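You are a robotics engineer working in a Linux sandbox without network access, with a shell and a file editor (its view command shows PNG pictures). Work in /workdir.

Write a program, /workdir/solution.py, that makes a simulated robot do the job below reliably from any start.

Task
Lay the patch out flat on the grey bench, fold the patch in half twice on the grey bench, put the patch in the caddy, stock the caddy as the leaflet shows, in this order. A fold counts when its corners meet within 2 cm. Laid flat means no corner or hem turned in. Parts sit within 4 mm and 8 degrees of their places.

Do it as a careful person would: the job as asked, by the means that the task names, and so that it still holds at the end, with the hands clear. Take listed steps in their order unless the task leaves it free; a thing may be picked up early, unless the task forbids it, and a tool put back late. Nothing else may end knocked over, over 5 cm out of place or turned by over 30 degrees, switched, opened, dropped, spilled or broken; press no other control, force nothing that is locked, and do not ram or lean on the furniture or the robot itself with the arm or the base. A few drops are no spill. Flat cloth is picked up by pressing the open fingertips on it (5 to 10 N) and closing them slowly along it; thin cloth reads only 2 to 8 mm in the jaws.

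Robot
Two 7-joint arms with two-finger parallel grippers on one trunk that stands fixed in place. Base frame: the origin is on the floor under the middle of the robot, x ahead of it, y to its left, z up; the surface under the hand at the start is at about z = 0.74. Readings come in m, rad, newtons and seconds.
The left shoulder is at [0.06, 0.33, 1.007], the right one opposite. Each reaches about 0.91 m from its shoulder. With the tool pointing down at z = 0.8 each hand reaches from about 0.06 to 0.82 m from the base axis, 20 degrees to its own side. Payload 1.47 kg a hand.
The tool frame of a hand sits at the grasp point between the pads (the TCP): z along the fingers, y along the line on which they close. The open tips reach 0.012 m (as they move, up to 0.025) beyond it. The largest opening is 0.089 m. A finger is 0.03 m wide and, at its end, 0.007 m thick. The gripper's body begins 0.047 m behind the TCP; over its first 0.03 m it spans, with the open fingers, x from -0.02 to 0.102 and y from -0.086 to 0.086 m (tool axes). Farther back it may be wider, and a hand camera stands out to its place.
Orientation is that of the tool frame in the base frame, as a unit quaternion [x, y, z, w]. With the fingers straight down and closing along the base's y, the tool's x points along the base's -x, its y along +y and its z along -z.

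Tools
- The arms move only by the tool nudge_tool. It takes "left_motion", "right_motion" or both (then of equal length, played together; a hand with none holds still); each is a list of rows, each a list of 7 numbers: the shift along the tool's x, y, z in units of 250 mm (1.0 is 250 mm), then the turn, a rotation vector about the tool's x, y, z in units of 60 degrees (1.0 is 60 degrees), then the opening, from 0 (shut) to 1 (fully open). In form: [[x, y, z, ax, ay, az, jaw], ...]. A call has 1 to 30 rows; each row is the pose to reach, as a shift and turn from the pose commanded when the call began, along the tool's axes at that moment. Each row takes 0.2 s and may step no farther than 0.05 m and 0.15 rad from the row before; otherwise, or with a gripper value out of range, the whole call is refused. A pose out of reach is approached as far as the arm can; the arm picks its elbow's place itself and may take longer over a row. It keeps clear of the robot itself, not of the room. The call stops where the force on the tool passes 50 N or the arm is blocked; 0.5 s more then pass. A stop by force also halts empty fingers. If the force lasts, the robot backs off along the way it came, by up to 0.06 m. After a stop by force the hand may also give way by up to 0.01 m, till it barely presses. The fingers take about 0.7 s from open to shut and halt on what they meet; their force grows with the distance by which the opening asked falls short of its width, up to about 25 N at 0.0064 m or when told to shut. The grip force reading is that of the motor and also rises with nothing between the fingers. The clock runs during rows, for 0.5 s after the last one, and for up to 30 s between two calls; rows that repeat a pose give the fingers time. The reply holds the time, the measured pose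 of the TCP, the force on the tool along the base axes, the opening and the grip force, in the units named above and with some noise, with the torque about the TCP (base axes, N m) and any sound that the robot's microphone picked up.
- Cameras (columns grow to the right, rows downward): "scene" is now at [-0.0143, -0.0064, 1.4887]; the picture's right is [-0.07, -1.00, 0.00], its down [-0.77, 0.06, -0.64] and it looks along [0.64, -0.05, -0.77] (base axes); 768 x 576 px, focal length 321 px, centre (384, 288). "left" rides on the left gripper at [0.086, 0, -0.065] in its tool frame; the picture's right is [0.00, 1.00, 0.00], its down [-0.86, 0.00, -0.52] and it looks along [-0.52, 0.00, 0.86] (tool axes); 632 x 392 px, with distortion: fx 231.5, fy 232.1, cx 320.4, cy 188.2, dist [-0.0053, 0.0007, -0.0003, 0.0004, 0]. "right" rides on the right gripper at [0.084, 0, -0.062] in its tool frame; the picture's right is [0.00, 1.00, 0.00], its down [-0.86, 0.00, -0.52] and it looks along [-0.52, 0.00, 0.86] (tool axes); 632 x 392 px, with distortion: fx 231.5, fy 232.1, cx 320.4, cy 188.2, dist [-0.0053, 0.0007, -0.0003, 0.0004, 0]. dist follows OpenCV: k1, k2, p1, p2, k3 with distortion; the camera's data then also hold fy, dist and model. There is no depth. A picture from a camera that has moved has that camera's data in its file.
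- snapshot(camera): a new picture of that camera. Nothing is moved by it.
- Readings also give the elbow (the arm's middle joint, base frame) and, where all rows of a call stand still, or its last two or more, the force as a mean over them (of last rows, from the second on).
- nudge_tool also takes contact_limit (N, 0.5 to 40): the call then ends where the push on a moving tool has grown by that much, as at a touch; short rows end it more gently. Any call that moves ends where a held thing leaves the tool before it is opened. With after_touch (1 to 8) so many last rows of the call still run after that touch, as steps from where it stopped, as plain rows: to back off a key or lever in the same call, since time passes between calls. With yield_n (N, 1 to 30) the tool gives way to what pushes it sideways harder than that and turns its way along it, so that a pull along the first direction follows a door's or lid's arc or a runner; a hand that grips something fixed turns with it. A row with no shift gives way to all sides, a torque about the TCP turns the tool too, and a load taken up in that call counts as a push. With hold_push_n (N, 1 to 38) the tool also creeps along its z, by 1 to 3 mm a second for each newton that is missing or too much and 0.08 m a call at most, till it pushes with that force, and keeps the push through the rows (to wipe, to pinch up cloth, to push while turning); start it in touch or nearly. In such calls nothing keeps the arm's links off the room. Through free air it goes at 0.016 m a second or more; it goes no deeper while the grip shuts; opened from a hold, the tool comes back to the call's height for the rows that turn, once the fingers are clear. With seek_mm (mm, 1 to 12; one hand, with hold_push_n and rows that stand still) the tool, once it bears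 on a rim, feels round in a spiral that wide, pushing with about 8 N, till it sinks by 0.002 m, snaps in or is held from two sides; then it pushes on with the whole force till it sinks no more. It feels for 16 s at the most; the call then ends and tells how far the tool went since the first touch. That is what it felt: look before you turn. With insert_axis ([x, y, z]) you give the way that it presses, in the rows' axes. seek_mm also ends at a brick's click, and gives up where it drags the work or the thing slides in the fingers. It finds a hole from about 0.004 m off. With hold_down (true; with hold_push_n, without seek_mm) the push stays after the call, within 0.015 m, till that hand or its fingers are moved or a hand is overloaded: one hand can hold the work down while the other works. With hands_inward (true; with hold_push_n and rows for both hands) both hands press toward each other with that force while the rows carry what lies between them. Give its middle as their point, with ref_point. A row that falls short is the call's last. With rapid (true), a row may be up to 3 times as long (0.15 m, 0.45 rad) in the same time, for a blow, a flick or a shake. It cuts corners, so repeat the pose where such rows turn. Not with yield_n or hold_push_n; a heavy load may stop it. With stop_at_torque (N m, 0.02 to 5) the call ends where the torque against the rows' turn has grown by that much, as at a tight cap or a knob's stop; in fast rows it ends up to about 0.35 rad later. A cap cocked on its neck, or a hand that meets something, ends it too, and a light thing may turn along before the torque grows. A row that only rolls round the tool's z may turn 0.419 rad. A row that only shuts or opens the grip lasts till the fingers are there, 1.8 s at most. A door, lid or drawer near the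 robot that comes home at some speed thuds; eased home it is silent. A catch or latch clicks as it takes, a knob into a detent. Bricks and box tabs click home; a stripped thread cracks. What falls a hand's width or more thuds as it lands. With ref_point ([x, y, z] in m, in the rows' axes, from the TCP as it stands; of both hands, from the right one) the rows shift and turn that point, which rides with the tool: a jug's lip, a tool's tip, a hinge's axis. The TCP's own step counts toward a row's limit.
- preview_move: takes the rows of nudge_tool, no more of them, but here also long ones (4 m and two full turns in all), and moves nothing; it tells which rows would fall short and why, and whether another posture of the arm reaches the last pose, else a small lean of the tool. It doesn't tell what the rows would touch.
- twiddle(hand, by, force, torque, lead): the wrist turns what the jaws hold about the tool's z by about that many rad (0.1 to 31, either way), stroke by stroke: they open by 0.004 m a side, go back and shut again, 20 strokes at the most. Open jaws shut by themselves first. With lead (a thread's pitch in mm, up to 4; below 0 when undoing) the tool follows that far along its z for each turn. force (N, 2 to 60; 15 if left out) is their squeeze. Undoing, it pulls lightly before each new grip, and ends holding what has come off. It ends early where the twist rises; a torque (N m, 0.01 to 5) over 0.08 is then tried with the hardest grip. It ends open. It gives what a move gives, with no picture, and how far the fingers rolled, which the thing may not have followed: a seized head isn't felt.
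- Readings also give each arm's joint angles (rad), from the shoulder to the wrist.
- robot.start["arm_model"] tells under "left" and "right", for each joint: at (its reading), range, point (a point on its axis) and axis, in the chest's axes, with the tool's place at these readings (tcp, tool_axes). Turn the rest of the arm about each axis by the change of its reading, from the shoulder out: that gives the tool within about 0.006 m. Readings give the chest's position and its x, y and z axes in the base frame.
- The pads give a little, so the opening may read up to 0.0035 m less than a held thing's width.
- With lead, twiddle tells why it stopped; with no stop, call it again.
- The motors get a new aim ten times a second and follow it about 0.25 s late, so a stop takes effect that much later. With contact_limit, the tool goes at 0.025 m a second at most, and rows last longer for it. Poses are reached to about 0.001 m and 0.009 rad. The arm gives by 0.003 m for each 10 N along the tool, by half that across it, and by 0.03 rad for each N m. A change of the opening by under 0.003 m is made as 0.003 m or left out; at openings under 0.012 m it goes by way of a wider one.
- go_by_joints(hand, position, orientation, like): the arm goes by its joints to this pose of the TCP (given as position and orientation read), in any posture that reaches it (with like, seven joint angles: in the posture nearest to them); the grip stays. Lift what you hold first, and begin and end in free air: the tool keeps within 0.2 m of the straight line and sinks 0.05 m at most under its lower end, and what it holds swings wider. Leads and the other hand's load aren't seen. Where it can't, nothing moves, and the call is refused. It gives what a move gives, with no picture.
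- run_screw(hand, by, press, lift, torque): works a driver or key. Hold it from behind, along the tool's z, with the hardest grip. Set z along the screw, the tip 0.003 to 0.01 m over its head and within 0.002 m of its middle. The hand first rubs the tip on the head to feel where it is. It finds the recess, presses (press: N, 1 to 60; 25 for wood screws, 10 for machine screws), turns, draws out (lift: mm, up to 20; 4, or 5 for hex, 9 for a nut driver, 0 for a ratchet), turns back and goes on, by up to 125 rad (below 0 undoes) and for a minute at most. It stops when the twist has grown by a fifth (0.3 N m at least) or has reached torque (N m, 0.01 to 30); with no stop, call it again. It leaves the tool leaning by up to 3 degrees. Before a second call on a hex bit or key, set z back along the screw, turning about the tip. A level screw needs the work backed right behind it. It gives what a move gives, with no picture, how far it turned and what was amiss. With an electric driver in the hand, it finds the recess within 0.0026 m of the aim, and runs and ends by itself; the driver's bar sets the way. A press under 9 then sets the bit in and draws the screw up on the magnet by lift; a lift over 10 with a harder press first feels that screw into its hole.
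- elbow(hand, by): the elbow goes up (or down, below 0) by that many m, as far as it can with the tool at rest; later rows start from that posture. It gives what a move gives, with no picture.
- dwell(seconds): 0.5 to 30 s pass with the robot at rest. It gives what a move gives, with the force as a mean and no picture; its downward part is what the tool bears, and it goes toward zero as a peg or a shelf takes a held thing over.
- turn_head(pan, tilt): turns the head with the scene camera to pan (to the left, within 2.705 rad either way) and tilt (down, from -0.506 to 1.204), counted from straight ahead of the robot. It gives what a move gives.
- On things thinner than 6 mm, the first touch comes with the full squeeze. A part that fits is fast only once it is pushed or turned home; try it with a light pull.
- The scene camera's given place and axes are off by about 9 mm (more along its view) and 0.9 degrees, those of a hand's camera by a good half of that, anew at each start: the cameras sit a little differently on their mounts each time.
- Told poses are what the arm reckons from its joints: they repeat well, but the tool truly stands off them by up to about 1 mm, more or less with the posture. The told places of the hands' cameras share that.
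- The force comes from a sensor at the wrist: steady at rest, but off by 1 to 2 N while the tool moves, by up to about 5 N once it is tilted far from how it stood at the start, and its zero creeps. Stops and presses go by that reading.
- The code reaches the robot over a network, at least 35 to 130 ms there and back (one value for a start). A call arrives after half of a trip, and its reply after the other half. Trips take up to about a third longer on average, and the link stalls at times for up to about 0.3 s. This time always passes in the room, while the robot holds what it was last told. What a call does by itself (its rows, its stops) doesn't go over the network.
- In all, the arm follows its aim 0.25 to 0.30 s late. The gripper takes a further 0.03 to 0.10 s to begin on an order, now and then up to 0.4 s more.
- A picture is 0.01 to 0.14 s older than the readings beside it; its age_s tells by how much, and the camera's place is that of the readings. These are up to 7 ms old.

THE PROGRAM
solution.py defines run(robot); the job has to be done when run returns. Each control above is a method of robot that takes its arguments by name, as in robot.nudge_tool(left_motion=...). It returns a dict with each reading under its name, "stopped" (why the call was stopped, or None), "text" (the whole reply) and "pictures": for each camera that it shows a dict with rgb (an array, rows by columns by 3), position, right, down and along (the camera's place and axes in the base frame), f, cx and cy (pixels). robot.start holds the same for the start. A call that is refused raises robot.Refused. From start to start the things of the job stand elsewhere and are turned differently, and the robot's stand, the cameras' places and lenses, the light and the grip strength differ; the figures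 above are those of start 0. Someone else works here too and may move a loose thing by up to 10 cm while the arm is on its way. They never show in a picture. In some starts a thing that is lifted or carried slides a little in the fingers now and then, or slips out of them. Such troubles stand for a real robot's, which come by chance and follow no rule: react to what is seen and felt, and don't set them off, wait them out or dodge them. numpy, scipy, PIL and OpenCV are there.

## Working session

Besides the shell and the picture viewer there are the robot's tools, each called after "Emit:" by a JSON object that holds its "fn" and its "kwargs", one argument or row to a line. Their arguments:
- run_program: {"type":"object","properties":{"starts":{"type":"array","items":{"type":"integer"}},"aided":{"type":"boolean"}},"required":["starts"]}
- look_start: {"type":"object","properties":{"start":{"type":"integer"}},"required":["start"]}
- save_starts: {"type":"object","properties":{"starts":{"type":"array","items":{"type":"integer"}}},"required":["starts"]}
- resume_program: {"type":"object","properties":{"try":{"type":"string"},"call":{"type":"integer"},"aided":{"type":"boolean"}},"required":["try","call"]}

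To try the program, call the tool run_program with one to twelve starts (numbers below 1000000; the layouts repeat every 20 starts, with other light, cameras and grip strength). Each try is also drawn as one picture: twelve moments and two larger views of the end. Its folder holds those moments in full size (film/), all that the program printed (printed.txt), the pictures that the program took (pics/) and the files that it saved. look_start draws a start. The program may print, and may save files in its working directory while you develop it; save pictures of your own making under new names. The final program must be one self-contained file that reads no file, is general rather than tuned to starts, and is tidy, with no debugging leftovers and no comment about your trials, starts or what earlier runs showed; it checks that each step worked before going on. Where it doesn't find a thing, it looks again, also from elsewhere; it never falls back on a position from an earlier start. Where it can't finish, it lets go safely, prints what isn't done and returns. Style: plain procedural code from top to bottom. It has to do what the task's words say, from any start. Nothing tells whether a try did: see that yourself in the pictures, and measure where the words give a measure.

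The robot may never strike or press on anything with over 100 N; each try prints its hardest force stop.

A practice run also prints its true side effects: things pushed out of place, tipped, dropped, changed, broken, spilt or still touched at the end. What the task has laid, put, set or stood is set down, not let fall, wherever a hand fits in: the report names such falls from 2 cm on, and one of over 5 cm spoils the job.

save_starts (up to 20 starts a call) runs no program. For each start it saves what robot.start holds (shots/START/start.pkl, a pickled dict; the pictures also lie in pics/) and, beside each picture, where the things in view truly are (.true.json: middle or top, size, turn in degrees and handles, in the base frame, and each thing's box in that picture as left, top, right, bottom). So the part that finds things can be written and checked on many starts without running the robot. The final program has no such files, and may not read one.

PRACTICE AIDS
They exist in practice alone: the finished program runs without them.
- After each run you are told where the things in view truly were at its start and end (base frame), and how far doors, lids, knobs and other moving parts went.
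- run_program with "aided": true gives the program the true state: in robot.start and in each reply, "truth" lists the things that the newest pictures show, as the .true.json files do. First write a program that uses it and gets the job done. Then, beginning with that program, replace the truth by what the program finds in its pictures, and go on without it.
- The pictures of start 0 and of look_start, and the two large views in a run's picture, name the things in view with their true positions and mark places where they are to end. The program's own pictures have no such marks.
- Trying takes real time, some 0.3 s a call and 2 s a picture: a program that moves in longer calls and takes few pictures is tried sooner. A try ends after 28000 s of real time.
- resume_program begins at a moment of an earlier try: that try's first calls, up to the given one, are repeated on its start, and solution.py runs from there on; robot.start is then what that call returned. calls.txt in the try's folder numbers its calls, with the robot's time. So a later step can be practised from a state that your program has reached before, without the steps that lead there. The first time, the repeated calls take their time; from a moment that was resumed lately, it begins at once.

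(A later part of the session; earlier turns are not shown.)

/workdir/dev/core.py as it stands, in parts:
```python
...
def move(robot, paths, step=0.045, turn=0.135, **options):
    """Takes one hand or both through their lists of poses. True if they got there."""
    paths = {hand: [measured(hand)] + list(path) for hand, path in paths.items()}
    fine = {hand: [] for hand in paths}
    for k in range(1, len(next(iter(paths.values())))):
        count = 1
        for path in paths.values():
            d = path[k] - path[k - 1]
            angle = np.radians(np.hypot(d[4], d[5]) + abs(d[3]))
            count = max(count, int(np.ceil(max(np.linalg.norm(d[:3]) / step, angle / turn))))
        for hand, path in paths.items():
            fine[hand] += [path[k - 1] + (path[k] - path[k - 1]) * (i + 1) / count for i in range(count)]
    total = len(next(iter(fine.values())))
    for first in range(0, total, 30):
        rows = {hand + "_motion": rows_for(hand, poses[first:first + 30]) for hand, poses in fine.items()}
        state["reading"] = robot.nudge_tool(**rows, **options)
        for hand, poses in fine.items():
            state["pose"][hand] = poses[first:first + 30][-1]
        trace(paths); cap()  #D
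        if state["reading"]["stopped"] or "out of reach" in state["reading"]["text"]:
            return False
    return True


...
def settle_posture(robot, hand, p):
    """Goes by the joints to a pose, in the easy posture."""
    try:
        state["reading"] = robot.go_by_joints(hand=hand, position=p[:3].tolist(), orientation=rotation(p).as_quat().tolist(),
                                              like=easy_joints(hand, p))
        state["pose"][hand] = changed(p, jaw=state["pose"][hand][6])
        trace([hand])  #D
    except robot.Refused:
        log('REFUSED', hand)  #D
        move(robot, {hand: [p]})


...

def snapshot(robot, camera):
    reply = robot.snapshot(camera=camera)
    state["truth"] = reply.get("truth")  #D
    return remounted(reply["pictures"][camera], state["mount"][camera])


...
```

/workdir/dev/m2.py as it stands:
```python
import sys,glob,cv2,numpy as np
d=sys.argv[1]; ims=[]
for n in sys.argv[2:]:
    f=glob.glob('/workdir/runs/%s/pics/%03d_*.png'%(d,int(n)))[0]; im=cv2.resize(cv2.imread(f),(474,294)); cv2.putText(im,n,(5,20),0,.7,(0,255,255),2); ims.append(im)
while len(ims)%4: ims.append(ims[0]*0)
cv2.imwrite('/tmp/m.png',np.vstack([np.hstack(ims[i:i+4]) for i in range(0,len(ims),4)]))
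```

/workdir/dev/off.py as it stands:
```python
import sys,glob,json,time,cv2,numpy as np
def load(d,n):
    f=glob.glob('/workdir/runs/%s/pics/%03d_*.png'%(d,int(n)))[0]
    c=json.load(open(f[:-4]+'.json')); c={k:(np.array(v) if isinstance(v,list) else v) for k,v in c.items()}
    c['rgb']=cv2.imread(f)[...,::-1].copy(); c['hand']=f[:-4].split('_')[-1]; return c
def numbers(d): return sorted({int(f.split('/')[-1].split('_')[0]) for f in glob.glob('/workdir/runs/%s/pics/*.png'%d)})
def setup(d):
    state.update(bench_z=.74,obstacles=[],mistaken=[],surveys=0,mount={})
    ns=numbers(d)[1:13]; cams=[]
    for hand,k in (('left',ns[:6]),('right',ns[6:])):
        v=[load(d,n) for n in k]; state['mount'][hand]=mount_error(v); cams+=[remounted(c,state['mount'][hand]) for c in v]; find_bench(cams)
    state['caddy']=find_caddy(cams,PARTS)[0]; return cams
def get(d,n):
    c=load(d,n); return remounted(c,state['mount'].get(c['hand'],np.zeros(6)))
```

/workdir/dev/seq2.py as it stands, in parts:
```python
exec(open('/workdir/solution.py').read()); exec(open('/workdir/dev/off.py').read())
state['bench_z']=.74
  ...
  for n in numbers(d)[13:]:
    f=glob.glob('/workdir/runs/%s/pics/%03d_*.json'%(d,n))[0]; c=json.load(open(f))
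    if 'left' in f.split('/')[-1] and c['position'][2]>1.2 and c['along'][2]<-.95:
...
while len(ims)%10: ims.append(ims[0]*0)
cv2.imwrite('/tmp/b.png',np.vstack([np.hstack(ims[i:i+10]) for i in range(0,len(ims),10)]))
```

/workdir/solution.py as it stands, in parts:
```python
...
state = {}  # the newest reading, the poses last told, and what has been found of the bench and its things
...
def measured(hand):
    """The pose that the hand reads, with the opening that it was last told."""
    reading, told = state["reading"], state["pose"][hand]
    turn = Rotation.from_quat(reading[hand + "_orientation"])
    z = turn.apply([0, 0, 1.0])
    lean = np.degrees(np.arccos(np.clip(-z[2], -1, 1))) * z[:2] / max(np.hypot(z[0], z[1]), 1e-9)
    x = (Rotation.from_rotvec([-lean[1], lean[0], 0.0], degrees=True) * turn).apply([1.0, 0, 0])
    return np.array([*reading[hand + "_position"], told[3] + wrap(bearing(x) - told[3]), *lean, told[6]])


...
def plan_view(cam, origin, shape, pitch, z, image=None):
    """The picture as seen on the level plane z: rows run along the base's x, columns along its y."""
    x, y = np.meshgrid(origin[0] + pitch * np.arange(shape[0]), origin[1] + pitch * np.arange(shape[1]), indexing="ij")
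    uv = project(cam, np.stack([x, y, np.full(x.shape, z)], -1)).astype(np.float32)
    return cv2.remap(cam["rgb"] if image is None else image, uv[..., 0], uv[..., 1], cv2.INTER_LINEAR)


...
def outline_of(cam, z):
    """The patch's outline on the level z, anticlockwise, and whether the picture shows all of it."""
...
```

Emit:
{"fn": "run_program", "kwargs": {
  "starts": [240,241,242,244,245,246,249,250,251,253,256,259],
  "aided": false
}}

```text
start 240: the program ran to its end; ended at 640 s after 342 calls; force stops 0; side effects: none; picture: runs/056_start240/film.png
truly, at the start (base frame, m): patch middle [0.494, 0.177, 0.756], its own corners [[0.485, 0.185, 0.741], [0.413, 0.145, 0.766], [0.468, 0.237, 0.756], [0.613, 0.271, 0.742]], 25% lying open; grey bench top [0.675, -0.05, 0.74], turned -90.0 degrees; caddy top [0.493, -0.38, 0.746], turned -90.0 degrees; eyelet tin middle [0.5, -0.199, 0.76], turned 160.0 degrees; needle case middle [0.546, 0.004, 0.771], turned 176.0 degrees; twine spool middle [0.394, -0.042, 0.768], turned -51.0 degrees; beeswax block middle [0.393, 0.045, 0.761], turned 118.0 degrees; pole splint middle [0.388, -0.172, 0.773], turned -68.0 degrees; seam sealer bottle middle [0.526, -0.126, 0.775], turned -56.0 degrees; patch tape roll middle [0.643, -0.086, 0.755], turned -87.0 degrees; caddy middle [0.525, -0.38, 0.762], turned -90.0 degrees
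truly, at the end (base frame, m): patch middle [0.493, -0.388, 0.75], its own corners [[0.421, -0.472, 0.747], [0.415, -0.464, 0.747], [0.415, -0.466, 0.749], [0.418, -0.467, 0.753]], 26% lying open; grey bench top [0.675, -0.05, 0.74], turned -90.0 degrees; caddy top [0.493, -0.38, 0.746], turned -90.0 degrees; eyelet tin middle [0.639, -0.272, 0.766], turned 163.0 degrees; needle case middle [0.639, -0.308, 0.777], turned -177.0 degrees; twine spool middle [0.64, -0.342, 0.774], turned -51.0 degrees; beeswax block middle [0.639, -0.376, 0.767], turned 90.0 degrees; pole splint middle [0.639, -0.404, 0.779], turned -55.0 degrees; seam sealer bottle middle [0.638, -0.435, 0.781], turned -61.0 degrees; patch tape roll middle [0.639, -0.482, 0.779], turned -90.0 degrees; caddy middle [0.525, -0.38, 0.762], turned -90.0 degrees

start 241: the program ran to its end; ended at 761 s after 400 calls; force stops 0; side effects: none; picture: runs/056_start241/film.png
truly, at the start (base frame, m): patch middle [0.472, 0.204, 0.758], its own corners [[0.459, 0.22, 0.741], [0.395, 0.153, 0.761], [0.431, 0.244, 0.76], [0.558, 0.289, 0.741]], 24% lying open; grey bench top [0.625, -0.1, 0.74], turned -90.0 degrees; caddy top [0.443, -0.43, 0.746], turned -90.0 degrees; eyelet tin middle [0.288, -0.298, 0.76], turned -111.0 degrees; needle case middle [0.478, -0.045, 0.771], turned 81.0 degrees; twine spool middle [0.316, -0.188, 0.768], turned 140.0 degrees; beeswax block middle [0.519, -0.195, 0.761], turned -178.0 degrees; pole splint middle [0.464, -0.13, 0.773], turned -53.0 degrees; seam sealer bottle middle [0.651, -0.198, 0.775], turned -32.0 degrees; patch tape roll middle [0.427, -0.19, 0.755], turned -143.0 degrees; caddy middle [0.475, -0.43, 0.762], turned -90.0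 degrees
truly, at the end (base frame, m): patch middle [0.444, -0.449, 0.751], its own corners [[0.371, -0.512, 0.771], [0.367, -0.521, 0.767], [0.37, -0.53, 0.765], [0.4, -0.505, 0.776]], 26% lying open; grey bench top [0.625, -0.1, 0.74], turned -90.0 degrees; caddy top [0.442, -0.429, 0.746], turned -90.0 degrees; eyelet tin middle [0.588, -0.32, 0.766], turned -149.0 degrees; needle case middle [0.587, -0.358, 0.777], turned 66.0 degrees; twine spool middle [0.587, -0.391, 0.774], turned 81.0 degrees; beeswax block middle [0.587, -0.424, 0.767], turned 90.0 degrees; pole splint middle [0.587, -0.454, 0.779], turned -50.0 degrees; seam sealer bottle middle [0.588, -0.484, 0.781], turned -35.0 degrees; patch tape roll middle [0.587, -0.531, 0.779], turned -144.0 degrees; caddy middle [0.474, -0.429, 0.762], turned -90.0 degrees

start 242: the program ran to its end; ended at 995 s after 509 calls; force stops 0; side effects: none; picture: runs/056_start242/film.png
truly, at the start (base frame, m): patch middle [0.409, 0.189, 0.759], its own corners [[0.412, 0.188, 0.741], [0.367, 0.093, 0.781], [0.359, 0.221, 0.793], [0.435, 0.341, 0.741]], 24% lying open; grey bench top [0.625, -0.15, 0.74], turned -90.0 degrees; caddy top [0.443, -0.48, 0.746], turned -90.0 degrees; eyelet tin middle [0.328, -0.207, 0.76], turned -159.0 degrees; needle case middle [0.495, -0.084, 0.771], turned -53.0 degrees; twine spool middle [0.558, -0.225, 0.768], turned -32.0 degrees; beeswax block middle [0.48, -0.22, 0.761], turned 9.0 degrees; pole splint middle [0.462, -0.304, 0.773], turned -68.0 degrees; seam sealer bottle middle [0.567, -0.276, 0.775], turned -97.0 degrees; patch tape roll middle [0.65, -0.251, 0.755], turned -7.0 degrees; caddy middle [0.475, -0.48, 0.762], turned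 -90.0 degrees; leaflet middle [0.807, -0.241, 0.873], turned -85.0 degrees
truly, at the end (base frame, m): patch middle [0.443, -0.49, 0.75], its own corners [[0.366, -0.568, 0.75], [0.372, -0.57, 0.752], [0.365, -0.568, 0.747], [0.364, -0.564, 0.748]], 25% lying open; grey bench top [0.625, -0.15, 0.74], turned -90.0 degrees; caddy top [0.443, -0.48, 0.746], turned -90.0 degrees; eyelet tin middle [0.588, -0.372, 0.766], turned 147.0 degrees; needle case middle [0.589, -0.409, 0.777], turned -52.0 degrees; twine spool middle [0.588, -0.442, 0.774], turned -34.0 degrees; beeswax block middle [0.588, -0.477, 0.767], turned -90.0 degrees; pole splint middle [0.588, -0.505, 0.779], turned -72.0 degrees; seam sealer bottle middle [0.589, -0.536, 0.781], turned -93.0 degrees; patch tape roll middle [0.588, -0.583, 0.779], turned -5.0 degrees; caddy middle [0.475, -0.48, 0.762], turned -90.0 degrees

start 244: the program ran to its end; ended at 985 s after 503 calls; force stops 0; side effects: none; picture: runs/056_start244/film.png
truly, at the start (base frame, m): patch middle [0.528, 0.185, 0.758], its own corners [[0.528, 0.189, 0.741], [0.459, 0.133, 0.754], [0.498, 0.233, 0.784], [0.603, 0.302, 0.741]], 23% lying open; grey bench top [0.625, -0.05, 0.74], turned -90.0 degrees; caddy top [0.443, -0.38, 0.746], turned -90.0 degrees; eyelet tin middle [0.691, -0.098, 0.76], turned 45.0 degrees; needle case middle [0.619, -0.052, 0.771], turned -26.0 degrees; twine spool middle [0.584, 0.004, 0.768], turned -85.0 degrees; beeswax block middle [0.433, -0.172, 0.761], turned 9.0 degrees; pole splint middle [0.511, -0.221, 0.773], turned -88.0 degrees; seam sealer bottle middle [0.305, -0.095, 0.775], turned -106.0 degrees; patch tape roll middle [0.631, -0.184, 0.755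], turned 83.0 degrees; caddy middle [0.475, -0.38, 0.762], turned -90.0 degrees; leaflet middle [0.854, -0.225, 0.873], turned -87.0 degrees
truly, at the end (base frame, m): patch middle [0.446, -0.391, 0.752], its own corners [[0.371, -0.473, 0.749], [0.369, -0.467, 0.754], [0.366, -0.465, 0.752], [0.367, -0.462, 0.748]], 25% lying open; grey bench top [0.625, -0.05, 0.74], turned -90.0 degrees; caddy top [0.443, -0.38, 0.746], turned -90.0 degrees; eyelet tin middle [0.59, -0.271, 0.766], turned 45.0 degrees; needle case middle [0.589, -0.307, 0.777], turned -22.0 degrees; twine spool middle [0.59, -0.341, 0.774], turned -87.0 degrees; beeswax block middle [0.59, -0.375, 0.767], turned -90.0 degrees; pole splint middle [0.59, -0.404, 0.779], turned -91.0 degrees; seam sealer bottle middle [0.589, -0.435, 0.781], turned 64.0 degrees; patch tape roll middle [0.589, -0.482, 0.779], turned 78.0 degrees; caddy middle [0.475, -0.38, 0.762], turned -90.0 degrees

start 245: the program ran to its end; ended at 889 s after 429 calls; force stops 0; side effects: none; picture: runs/056_start245/film.png
truly, at the start (base frame, m): patch middle [0.474, 0.249, 0.758], its own corners [[0.485, 0.244, 0.741], [0.433, 0.161, 0.766], [0.427, 0.28, 0.783], [0.509, 0.396, 0.741]], 24% lying open; grey bench top [0.575, -0.05, 0.74], turned -90.0 degrees; caddy top [0.393, -0.38, 0.746], turned -90.0 degrees; eyelet tin middle [0.485, -0.13, 0.76], turned -136.0 degrees; needle case middle [0.415, -0.004, 0.771], turned -67.0 degrees; twine spool middle [0.328, -0.158, 0.768], turned -150.0 degrees; beeswax block middle [0.412, -0.133, 0.761], turned 103.0 degrees; pole splint middle [0.433, -0.189, 0.773], turned -63.0 degrees; seam sealer bottle middle [0.323, -0.024, 0.775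], turned 53.0 degrees; patch tape roll middle [0.485, -0.016, 0.755], turned 147.0 degrees; leaflet middle [0.747, -0.183, 0.873], turned -95.0 degrees; caddy middle [0.425, -0.38, 0.762], turned -90.0 degrees
truly, at the end (base frame, m): patch middle [0.395, -0.391, 0.752], its own corners [[0.323, -0.475, 0.747], [0.326, -0.465, 0.765], [0.321, -0.47, 0.758], [0.324, -0.471, 0.749]], 26% lying open; grey bench top [0.575, -0.05, 0.74], turned -90.0 degrees; caddy top [0.394, -0.377, 0.746], turned -90.0 degrees; eyelet tin middle [0.542, -0.269, 0.766], turned -132.0 degrees; needle case middle [0.541, -0.307, 0.777], turned -70.0 degrees; twine spool middle [0.541, -0.341, 0.774], turned 148.0 degrees; beeswax block middle [0.54, -0.374, 0.767], turned 90.0 degrees; pole splint middle [0.539, -0.403, 0.779], turned -63.0 degrees; seam sealer bottle middle [0.54, -0.434, 0.781], turned 53.0 degrees; patch tape roll middle [0.539, -0.479, 0.779], turned 151.0 degrees; caddy middle [0.426, -0.377, 0.762], turned -90.0 degrees

start 246: the program ran to its end; ended at 1124 s after 552 calls; force stops 0; side effects: none; picture: runs/056_start246/film.png
truly, at the start (base frame, m): patch middle [0.402, 0.377, 0.758], its own corners [[0.411, 0.372, 0.741], [0.358, 0.282, 0.761], [0.349, 0.399, 0.791], [0.475, 0.485, 0.741]], 24% lying open; grey bench top [0.575, 0.05, 0.74], turned -90.0 degrees; caddy top [0.393, -0.28, 0.746], turned -90.0 degrees; eyelet tin middle [0.24, -0.136, 0.76], turned 0.0 degrees; needle case middle [0.37, -0.034, 0.771], turned 168.0 degrees; twine spool middle [0.42, -0.054, 0.768], turned -62.0 degrees; beeswax block middle [0.535, -0.014, 0.761], turned -37.0 degrees; pole splint middle [0.313, -0.109, 0.773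], turned -93.0 degrees; seam sealer bottle middle [0.26, -0.08, 0.775], turned 42.0 degrees; patch tape roll middle [0.352, 0.079, 0.755], turned 28.0 degrees; caddy middle [0.425, -0.28, 0.762], turned -90.0 degrees; leaflet middle [0.796, -0.137, 0.873], turned -84.0 degrees
truly, at the end (base frame, m): patch middle [0.392, -0.291, 0.75], its own corners [[0.312, -0.366, 0.753], [0.322, -0.367, 0.755], [0.318, -0.371, 0.747], [0.32, -0.376, 0.749]], 27% lying open; grey bench top [0.575, 0.05, 0.74], turned -90.0 degrees; caddy top [0.393, -0.28, 0.746], turned -90.0 degrees; eyelet tin middle [0.54, -0.171, 0.766], turned -56.0 degrees; needle case middle [0.4, -0.008, 0.751], turned 133.0 degrees; twine spool middle [0.422, -0.059, 0.768], turned -62.0 degrees; beeswax block middle [0.535, -0.014, 0.761], turned -37.0 degrees; pole splint middle [0.313, -0.109, 0.773], turned -93.0 degrees; seam sealer bottle middle [0.26, -0.08, 0.775], turned 42.0 degrees; patch tape roll middle [0.352, 0.079, 0.755], turned 28.0 degrees; caddy middle [0.425, -0.28, 0.762], turned -90.0 degrees
Not done: these parts are not in their seats: needle case, twine spool, beeswax block, pole splint, seam sealer bottle, patch tape roll

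start 249: the program ran to its end; ended at 930 s after 497 calls; force stops 0; side effects: none; picture: runs/056_start249/film.png
truly, at the start (base frame, m): patch middle [0.406, 0.264, 0.759], its own corners [[0.398, 0.271, 0.741], [0.368, 0.184, 0.755], [0.359, 0.314, 0.773], [0.427, 0.409, 0.741]], 24% lying open; grey bench top [0.625, -0.05, 0.74], turned -90.0 degrees; caddy top [0.443, -0.38, 0.746], turned -90.0 degrees; eyelet tin middle [0.615, -0.056, 0.76], turned 145.0 degrees; needle case middle [0.42, 0.044, 0.771], turned 37.0 degrees; twine spool middle [0.404, -0.03, 0.768], turned -22.0 degrees; beeswax block middle [0.299, -0.21, 0.761], turned 158.0 degrees; pole splint middle [0.358, -0.161, 0.773], turned -117.0 degrees; seam sealer bottle middle [0.434, -0.173, 0.775], turned 110.0 degrees; patch tape roll middle [0.517, -0.2, 0.755], turned 145.0 degrees; caddy middle [0.475, -0.38, 0.762], turned -90.0 degrees
truly, at the end (base frame, m): patch middle [0.443, -0.391, 0.75], its own corners [[0.365, -0.467, 0.752], [0.366, -0.465, 0.751], [0.362, -0.467, 0.748], [0.364, -0.468, 0.747]], 26% lying open; grey bench top [0.625, -0.05, 0.74], turned -90.0 degrees; caddy top [0.443, -0.38, 0.746], turned -90.0 degrees; eyelet tin middle [0.589, -0.271, 0.766], turned 149.0 degrees; needle case middle [0.589, -0.309, 0.777], turned 41.0 degrees; twine spool middle [0.589, -0.341, 0.774], turned -22.0 degrees; beeswax block middle [0.588, -0.376, 0.767], turned 90.0 degrees; patch tape roll middle [0.588, -0.482, 0.779], turned 154.0 degrees; caddy middle [0.475, -0.38, 0.762], turned -90.0 degrees

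start 250: the program ran to its end; ended at 963 s after 498 calls; force stops 0; side effects: none; picture: runs/056_start250/film.png
truly, at the start (base frame, m): patch middle [0.415, 0.323, 0.758], its own corners [[0.405, 0.336, 0.741], [0.317, 0.285, 0.766], [0.402, 0.394, 0.76], [0.538, 0.355, 0.741]], 23% lying open; grey bench top [0.575, 0.0, 0.74], turned -90.0 degrees; caddy top [0.393, -0.33, 0.746], turned -90.0 degrees; eyelet tin middle [0.541, -0.13, 0.76], turned -81.0 degrees; needle case middle [0.345, -0.145, 0.771], turned 88.0 degrees; twine spool middle [0.302, -0.061, 0.768], turned -129.0 degrees; beeswax block middle [0.446, -0.097, 0.761], turned -58.0 degrees; pole splint middle [0.414, -0.143, 0.773], turned -107.0 degrees; seam sealer bottle middle [0.248, -0.213, 0.775], turned 86.0 degrees; patch tape roll middle [0.442, 0.073, 0.755], turned -167.0 degrees; caddy middle [0.425, -0.33, 0.762], turned -90.0 degrees; leaflet middle [0.797, -0.226, 0.873], turned -86.0 degrees
truly, at the end (base frame, m): patch middle [0.398, -0.339, 0.752], its own corners [[0.32, -0.415, 0.76], [0.323, -0.415, 0.756], [0.327, -0.423, 0.749], [0.322, -0.415, 0.761]], 26% lying open; grey bench top [0.575, 0.0, 0.74], turned -90.0 degrees; caddy top [0.393, -0.33, 0.746], turned -90.0 degrees; eyelet tin middle [0.539, -0.222, 0.766], turned -80.0 degrees; needle case middle [0.538, -0.258, 0.777], turned 25.0 degrees; twine spool middle [0.539, -0.293, 0.774], turned -127.0 degrees; beeswax block middle [0.539, -0.327, 0.767], turned -90.0 degrees; pole splint middle [0.539, -0.355, 0.779], turned -104.0 degrees; seam sealer bottle middle [0.538, -0.386, 0.781], turned 24.0 degrees; patch tape roll middle [0.538, -0.432, 0.779], turned -165.0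 degrees; caddy middle [0.425, -0.33, 0.762], turned -90.0 degrees

start 251: the program ran to its end; ended at 638 s after 335 calls; force stops 0; side effects: none; picture: runs/056_start251/film.png
truly, at the start (base frame, m): patch middle [0.444, 0.194, 0.76], its own corners [[0.441, 0.196, 0.741], [0.364, 0.146, 0.755], [0.396, 0.167, 0.787], [0.564, 0.295, 0.741]], 24% lying open; grey bench top [0.575, -0.15, 0.74], turned -90.0 degrees; caddy top [0.393, -0.48, 0.746], turned -90.0 degrees; eyelet tin middle [0.277, -0.131, 0.76], turned 49.0 degrees; needle case middle [0.423, -0.077, 0.771], turned 100.0 degrees; twine spool middle [0.448, -0.17, 0.768], turned 146.0 degrees; beeswax block middle [0.414, -0.227, 0.761], turned 179.0 degrees; pole splint middle [0.356, -0.301, 0.773], turned -98.0 degrees; seam sealer bottle middle [0.54, -0.203, 0.775], turned 168.0 degrees; patch tape roll middle [0.436, -0.296, 0.755], turned 93.0 degrees; caddy middle [0.425, -0.48, 0.762], turned -90.0 degrees; leaflet middle [0.728, -0.293, 0.873], turned -101.0 degrees
truly, at the end (base frame, m): patch middle [0.39, -0.49, 0.75], its own corners [[0.318, -0.572, 0.748], [0.318, -0.571, 0.747], [0.318, -0.573, 0.753], [0.316, -0.572, 0.75]], 26% lying open; grey bench top [0.575, -0.15, 0.74], turned -90.0 degrees; caddy top [0.393, -0.479, 0.746], turned -90.0 degrees; eyelet tin middle [0.538, -0.37, 0.766], turned -23.0 degrees; needle case middle [0.538, -0.408, 0.777], turned 105.0 degrees; twine spool middle [0.538, -0.442, 0.774], turned 144.0 degrees; beeswax block middle [0.538, -0.475, 0.767], turned 90.0 degrees; pole splint middle [0.538, -0.505, 0.779], turned -134.0 degrees; seam sealer bottle middle [0.538, -0.535, 0.781], turned 173.0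 degrees; patch tape roll middle [0.538, -0.581, 0.779], turned 99.0 degrees; caddy middle [0.425, -0.479, 0.762], turned -90.0 degrees

start 253: the program ran to its end; ended at 861 s after 447 calls; force stops 0; side effects: none; picture: runs/056_start253/film.png
truly, at the start (base frame, m): patch middle [0.399, 0.217, 0.761], its own corners [[0.392, 0.224, 0.741], [0.305, 0.184, 0.765], [0.371, 0.26, 0.779], [0.515, 0.257, 0.741]], 24% lying open; grey bench top [0.575, 0.0, 0.74], turned -90.0 degrees; caddy top [0.393, -0.33, 0.746], turned -90.0 degrees; eyelet tin middle [0.494, -0.089, 0.76], turned -5.0 degrees; needle case middle [0.244, -0.222, 0.771], turned -126.0 degrees; twine spool middle [0.429, -0.045, 0.768], turned 169.0 degrees; beeswax block middle [0.52, 0.0, 0.761], turned -120.0 degrees; pole splint middle [0.409, -0.095, 0.773], turned -65.0 degrees; seam sealer bottle middle [0.473, 0.089, 0.775], turned 14.0 degrees; patch tape roll middle [0.271, -0.009, 0.755], turned 24.0 degrees; caddy middle [0.425, -0.33, 0.762], turned -90.0 degrees; leaflet middle [0.754, -0.185, 0.873], turned -96.0 degrees
truly, at the end (base frame, m): patch middle [0.394, -0.338, 0.751], its own corners [[0.316, -0.414, 0.751], [0.318, -0.412, 0.758], [0.316, -0.412, 0.756], [0.314, -0.41, 0.755]], 25% lying open; grey bench top [0.575, 0.0, 0.74], turned -90.0 degrees; caddy top [0.393, -0.329, 0.746], turned -90.0 degrees; eyelet tin middle [0.538, -0.22, 0.766], turned -4.0 degrees; needle case middle [0.538, -0.257, 0.777], turned 174.0 degrees; twine spool middle [0.538, -0.291, 0.774], turned 172.0 degrees; beeswax block middle [0.538, -0.325, 0.767], turned -90.0 degrees; pole splint middle [0.538, -0.353, 0.779], turned -79.0 degrees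; seam sealer bottle middle [0.538, -0.385, 0.781], turned 20.0 degrees; patch tape roll middle [0.538, -0.432, 0.779], turned 27.0 degrees; caddy middle [0.425, -0.329, 0.762], turned -90.0 degrees

start 256: the program ran to its end; ended at 904 s after 476 calls; force stops 0; side effects: none; picture: runs/056_start256/film.png
truly, at the start (base frame, m): patch middle [0.47, 0.207, 0.758], its own corners [[0.459, 0.217, 0.741], [0.411, 0.141, 0.752], [0.433, 0.258, 0.758], [0.534, 0.342, 0.741]], 24% lying open; grey bench top [0.625, -0.15, 0.74], turned -90.0 degrees; caddy top [0.443, -0.48, 0.746], turned -90.0 degrees; eyelet tin middle [0.555, -0.276, 0.76], turned -36.0 degrees; needle case middle [0.381, -0.243, 0.771], turned -18.0 degrees; twine spool middle [0.42, -0.147, 0.768], turned 122.0 degrees; beeswax block middle [0.459, -0.257, 0.761], turned -141.0 degrees; pole splint middle [0.496, -0.181, 0.773], turned -119.0 degrees; seam sealer bottle middle [0.363, -0.186, 0.775], turned -18.0 degrees; patch tape roll middle [0.547, -0.116, 0.755], turned -18.0 degrees; caddy middle [0.475, -0.48, 0.762], turned -90.0 degrees; leaflet middle [0.785, -0.22, 0.873], turned -103.0 degrees
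truly, at the end (base frame, m): patch middle [0.445, -0.49, 0.75], its own corners [[0.366, -0.565, 0.749], [0.369, -0.571, 0.747], [0.371, -0.571, 0.756], [0.371, -0.567, 0.754]], 26% lying open; grey bench top [0.625, -0.15, 0.74], turned -90.0 degrees; caddy top [0.445, -0.477, 0.746], turned -90.0 degrees; eyelet tin middle [0.592, -0.369, 0.766], turned -32.0 degrees; needle case middle [0.592, -0.405, 0.777], turned -64.0 degrees; twine spool middle [0.592, -0.44, 0.774], turned 125.0 degrees; beeswax block middle [0.591, -0.475, 0.767], turned -90.0 degrees; pole splint middle [0.591, -0.503, 0.779], turned -118.0 degrees; seam sealer bottle middle [0.59, -0.534, 0.781], turned -74.0 degrees; patch tape roll middle [0.59, -0.58, 0.779], turned -22.0 degrees; caddy middle [0.477, -0.477, 0.762], turned -90.0 degrees

start 259: the program ran to its end; ended at 599 s after 326 calls; force stops 0; side effects: none; picture: runs/056_start259/film.png
truly, at the start (base frame, m): patch middle [0.55, 0.169, 0.756], its own corners [[0.544, 0.165, 0.741], [0.519, 0.061, 0.75], [0.537, 0.226, 0.778], [0.67, 0.255, 0.741]], 27% lying open; grey bench top [0.675, -0.1, 0.74], turned -90.0 degrees; caddy top [0.493, -0.43, 0.746], turned -90.0 degrees; eyelet tin middle [0.633, -0.022, 0.76], turned -160.0 degrees; needle case middle [0.573, -0.191, 0.771], turned 123.0 degrees; twine spool middle [0.662, -0.234, 0.768], turned -35.0 degrees; beeswax block middle [0.56, -0.124, 0.761], turned 160.0 degrees; pole splint middle [0.454, -0.17, 0.773], turned -127.0 degrees; seam sealer bottle middle [0.391, -0.164, 0.775], turned -56.0 degrees; patch tape roll middle [0.706, -0.121, 0.755], turned -110.0 degrees; caddy middle [0.525, -0.43, 0.762], turned -90.0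 degrees
truly, at the end (base frame, m): patch middle [0.493, -0.438, 0.749], its own corners [[0.418, -0.517, 0.748], [0.419, -0.518, 0.747], [0.421, -0.521, 0.753], [0.417, -0.519, 0.752]], 26% lying open; grey bench top [0.675, -0.1, 0.74], turned -90.0 degrees; caddy top [0.493, -0.43, 0.746], turned -90.0 degrees; eyelet tin middle [0.638, -0.321, 0.766], turned -158.0 degrees; needle case middle [0.639, -0.357, 0.777], turned 129.0 degrees; twine spool middle [0.638, -0.391, 0.774], turned -34.0 degrees; beeswax block middle [0.638, -0.425, 0.767], turned 90.0 degrees; pole splint middle [0.639, -0.454, 0.779], turned -129.0 degrees; seam sealer bottle middle [0.639, -0.485, 0.781], turned -52.0 degrees; caddy middle [0.525, -0.43, 0.762], turned -90.0 degrees
```

```bash
cd /workdir; cat > /tmp/t2.py <<'E'
exec(open('/workdir/solution.py').read()); exec(open('/workdir/dev/off.py').read())
import os
state['bench_z']=.74
rows=[]
for d in sys.argv[1:]:
    N=numbers(d)[13:]; last=None; lefts=[]
    for n in N:
        f=glob.glob('/workdir/runs/%s/pics/%03d_*.json'%(d,n))[0]; c=json.load(open(f))
        if 'right' in f.split('/')[-1] and abs(c['position'][2]-1.072)<.012 and c['along'][2]<-.97 and c['position'][1]<-.22 and last is None: last=n
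        if 'left' in f.split('/')[-1] and c['position'][2]>1.2 and c['along'][2]<-.95 and last is None: lefts.append(n)
    ims=[]
    for n in lefts[-6:]+[last]:
        c=load(d,n); z=.755 if n==last else .745; o=outline_of(c,z)[0]; k=(o.min(0)+o.max(0))/2; r=np.ptp(o,axis=0).max()/2+.04
        im=plan_view(c,k-r,(270,270),2*r/270,z)[::-1,::-1,::-1].copy(); im=np.clip(im*1.5,0,255).astype(np.uint8); cv2.putText(im,d[-3:]+':%d'%n,(5,20),0,.6,(0,0,255),2); ims.append(im)
    rows.append(np.hstack(ims))
cv2.imwrite('/tmp/b.png',np.vstack(rows))
E
python3 /tmp/t2.py 056_start241 056_start245 055_start234 056_start250; ls runs/056_start246/pics | grep png | tr '\n' ' '
```

```text
000_left.png 000_right.png 000_scene.png 005_left.png 008_left.png 010_left.png 013_left.png 015_left.png 018_left.png 023_right.png 025_right.png 028_right.png 031_right.png 033_right.png 036_right.png 044_left.png 059_left.png 081_left.png 104_left.png 139_left.png 159_left.png 172_left.png 190_left.png 211_left.png 244_left.png 264_left.png 273_left.png 275_scene.png 283_left.png 292_scene.png 294_scene.png 300_left.png 303_right.png 313_left.png 321_left.png 336_right.png 339_right.png 341_right.png 344_right.png 346_right.png 353_right.png 359_left.png 361_left.png 363_left.png 365_left.png 367_left.png 369_left.png 373_right.png 375_right.png 378_right.png 380_right.png 382_right.png 384_right.png 388_right.png 391_right.png 393_right.png 407_right.png 409_right.png 412_right.png 414_right.png 421_right.png 427_left.png 429_left.png 431_left.png 433_left.png 435_left.png 437_left.png 441_right.png 443_right.png 446_right.png 448_right.png 450_right.png 452_right.png 456_right.png 460_right.png 462_right.png 468_right.png 473_left.png 475_left.png 477_left.png 479_left.png 481_left.png 483_left.png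 487_right.png 490_right.png 492_right.png 494_right.png 496_right.png 498_right.png 502_right.png 506_right.png 508_right.png 514_right.png 519_left.png 521_left.png 523_left.png 525_left.png 527_left.png 529_left.png 533_right.png 535_right.png 537_right.png 540_right.png 542_right.png 544_right.png 548_right.png 552_right.png 554_right.png 559_right.png 565_left.png 567_left.png 569_left.png 571_left.png 573_left.png 575_left.png 579_right.png 581_right.png 583_right.png 585_right.png 587_right.png 589_right.png 594_right.png 598_right.png 600_right.png 605_right.png 
```

View /tmp/b.png

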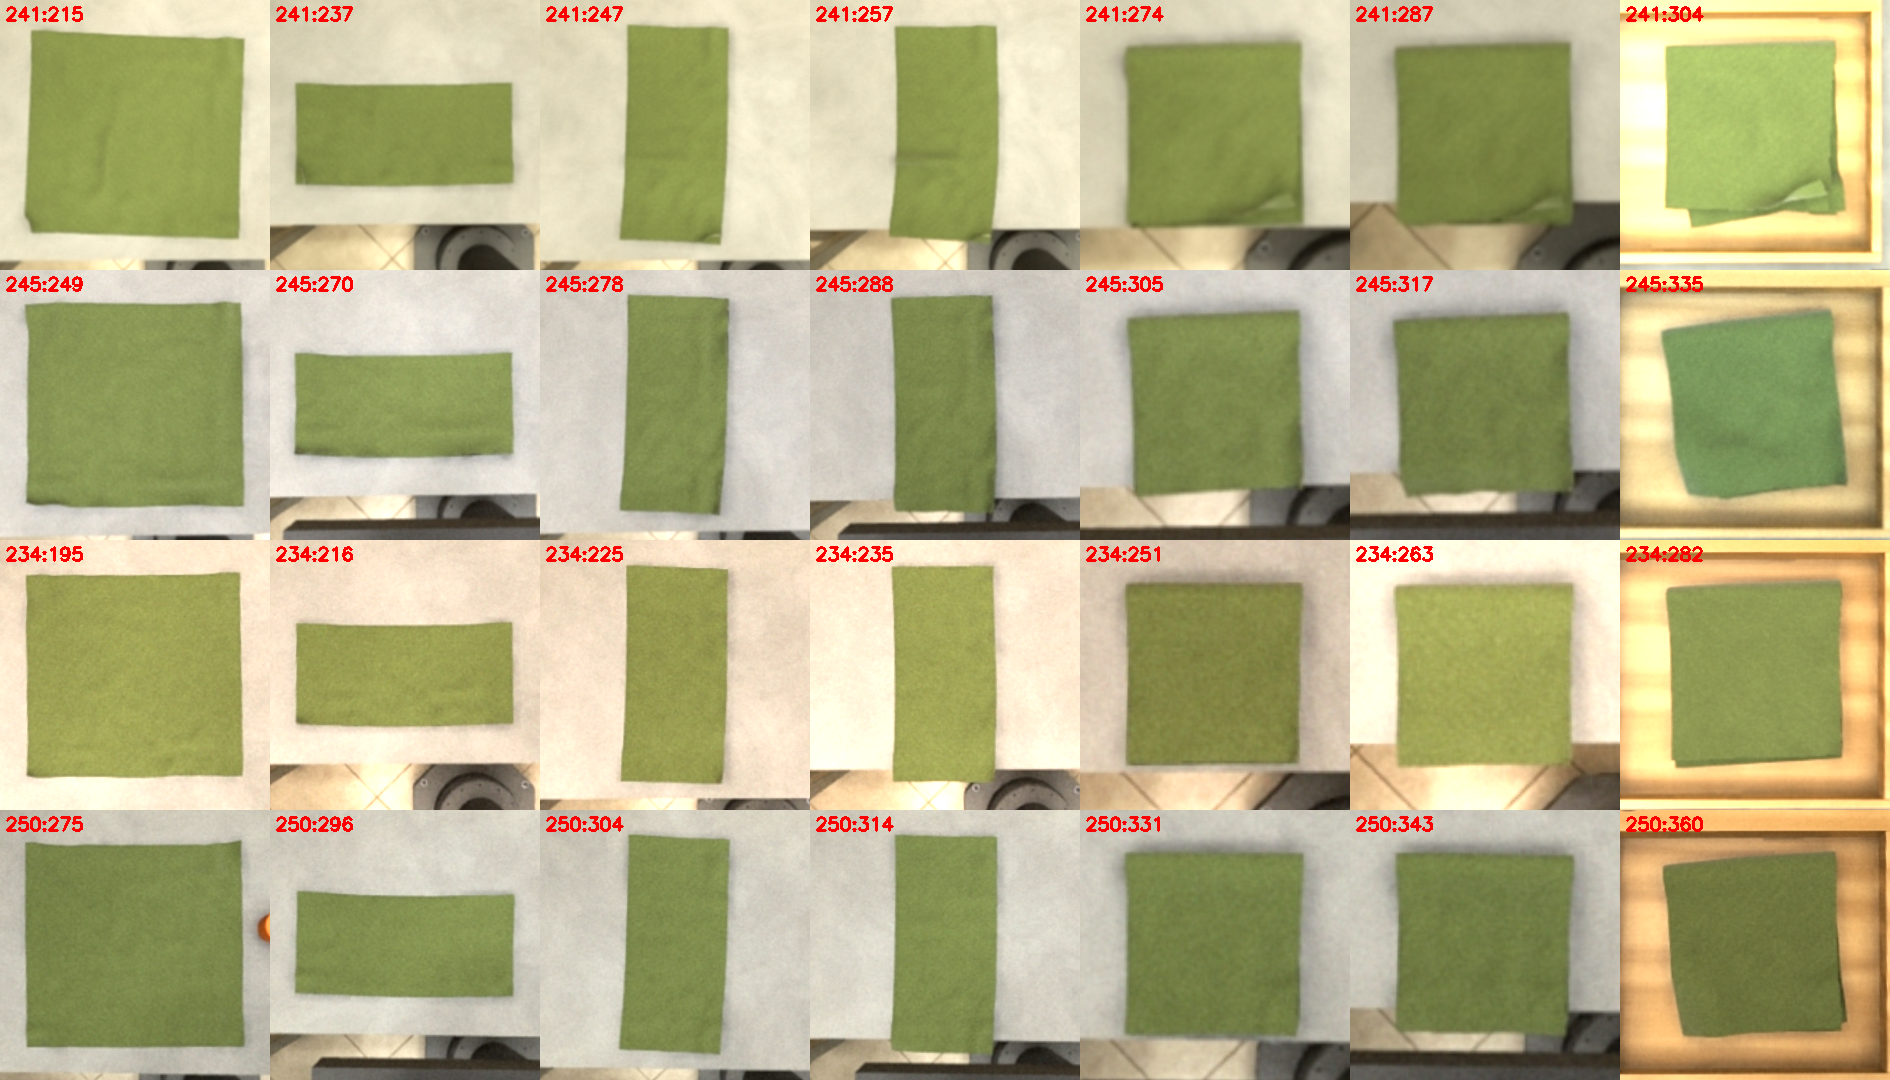

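View /workdir/runs/056_start241/film.png

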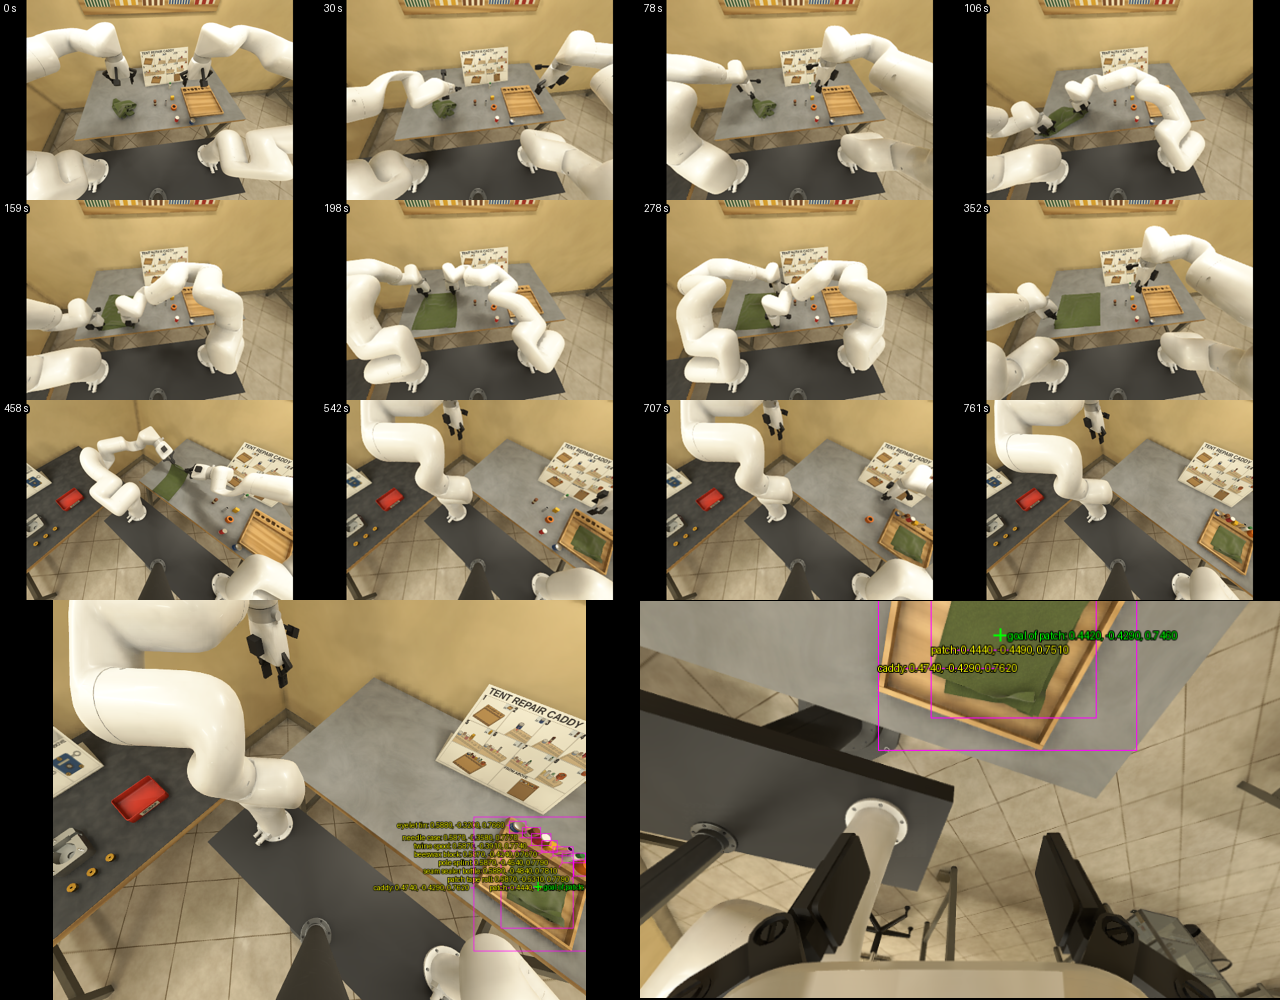

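```bash
cd /workdir; python3 dev/m2.py 056_start246 341 344 346 353 388 391 393 407 412 414 421 460 462 468 506 508 552 554 598 600; sed -n 300,552p runs/056_start246/calls.txt | sed 's/nudge_tool/n/; s/snapshot/S/; s/go_by_joints/J/; s/ s / /' | tr '\n' ';' | cut -c1-3000
```

```text
300 620.9 n;301 621.0 S;302 622.4 n;303 625.2 n;304 626.0 n;305 628.7 n;306 630.0 n;307 634.2 n;308 634.3 S;309 635.6 n;310 639.3 J;311 641.3 J;312 643.8 n;313 643.8 S;314 647.2 n;315 647.3 S;316 650.9 n;317 651.0 S;318 656.4 n;319 656.5 S;320 660.9 n;321 661.0 S;322 664.6 n;323 664.6 S;324 665.5 n;325 668.4 J;326 670.6 n;327 670.6 S;328 674.7 n;329 674.7 S;330 678.4 n;331 678.5 S;332 683.7 n;333 683.8 S;334 687.8 n;335 687.9 S;336 691.7 n;337 691.8 S;338 692.6 n;339 695.7 J;340 705.8 n;341 705.8 S;342 708.8 n;343 710.0 n;344 710.1 S;345 711.5 n;346 711.6 S;347 713.0 n;348 715.8 n;349 716.6 n;350 719.4 n;351 720.8 n;352 724.4 n;353 725.2 n;354 729.7 n;355 730.7 n;356 732.7 n;357 734.7 J;358 735.9 n;359 736.0 S;360 737.3 n;361 737.4 S;362 739.5 n;363 740.7 n;364 740.8 S;365 742.2 n;366 742.3 S;367 743.7 n;368 746.5 n;369 747.3 n;370 749.1 n;371 750.8 n;372 753.0 n;373 753.1 S;374 754.4 n;375 758.0 J;376 759.8 J;377 762.2 n;378 762.3 S;379 765.7 n;380 765.8 S;381 769.4 n;382 769.4 S;383 774.9 n;384 774.9 S;385 779.4 n;386 779.4 S;387 783.0 n;388 783.1 S;389 783.9 n;390 786.8 J;391 789.0 n;392 789.1 S;393 793.1 n;394 793.1 S;395 796.8 n;396 796.8 S;397 802.0 n;398 802.1 S;399 806.1 n;400 806.2 S;401 810.2 n;402 810.3 S;403 811.1 n;404 814.0 J;405 824.2 n;406 824.3 S;407 828.6 n;408 830.4 J;409 831.7 n;410 831.7 S;411 833.2 n;412 833.2 S;413 834.9 n;414 837.6 n;415 839.0 n;416 843.6 n;417 843.7 S;418 845.0 n;419 848.6 J;420 850.5 J;421 853.0 n;422 853.0 S;423 856.4 n;424 856.5 S;425 860.1 n;426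 860.2 S;427 865.6 n;428 865.7 S;429 870.1 n;430 870.1 S;431 873.8 n;432 873.8 S;433 874.7 n;434 877.7 J;435 880.0 n;436 880.0 S;437 884.0 n;438 884.1 S;439 887.7 n;440 887.8 S;441 893.0 n;442 893.1 S;443 897.1 n;444 897.2 S;445 901.0 n;446 901.1 S;447 901.9 n;448 904.6 J;449 915.4 n;450 915.4 S;451 919.8 n;452 921.6 J;453 922.8 n;454 922.8 S;455 924.3 n;456 924.3 S;457 926.0 n;458 928.7 n;459 930.1 n;460 934.6 n;461 934.6 S;462 936.0 n;463 939.5 J;464 941.5 J;465 943.9 n;466 944.0 S;467 947.4 n;468 947.5 S;469 951.1 n;470 951.2 S;471 956.6 n;472 956.7 S;473 961.1 n;474 961.2 S;475 965.0 n;476 965.0 S;477 965.8 n;478 968.8 J;479 971.0 n;480 971.1 S;481 975.1 n;482 975.1 S;483 978.8 n;484 978.8 S;485 984.1 n;486 984.1 S;487 988.1 n;488 988.2 S;489 992.0 n;490 992.3 S;491 993.3 n;492 996.3 J;493 1007.5 n;494 1007.6 S;495 1012.0 n;496 1013.8 J;497 1015.0 n;498 1015.0 S;499 1016.5 n;500 1016.6 S;501 1018.2 n;502 1021.0 n;503 1022.4 n;504 1026.8 n;505 1026.8 S;506 1028.2 n;507 1031.8 J;508 1033.6 J;509 1036.0 n;510 1036.0 S;511 1039.5 n;512 1039.5 S;513 1043.3 n;514 1043.3 S;515 1048.8 n;516 1048.8 S;517 1053.2 n;518 1053.3 S;519 1056.9 n;520 1057.0 S;521 1057.8 n;522 1060.7 J;523 1062.9 n;524 1063.0 S;525 1067.0 n;526 1067.0 S;527 1070.7 n;528 1070.7 S;529 1076.0 n;530 1076.0 S;531 1080.0 n;532 1080.1 S;533 1083.9 n;534 1084.0 S;535 1084.9 n;536 1087.9 J;537 1098.7 n;538 1098.8 S;539 1102.9 n;540 1104.7 J;541 1105.9 n;542 1106.0 S;543 1107.4 n;544 1107.5 S;545 1109
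```

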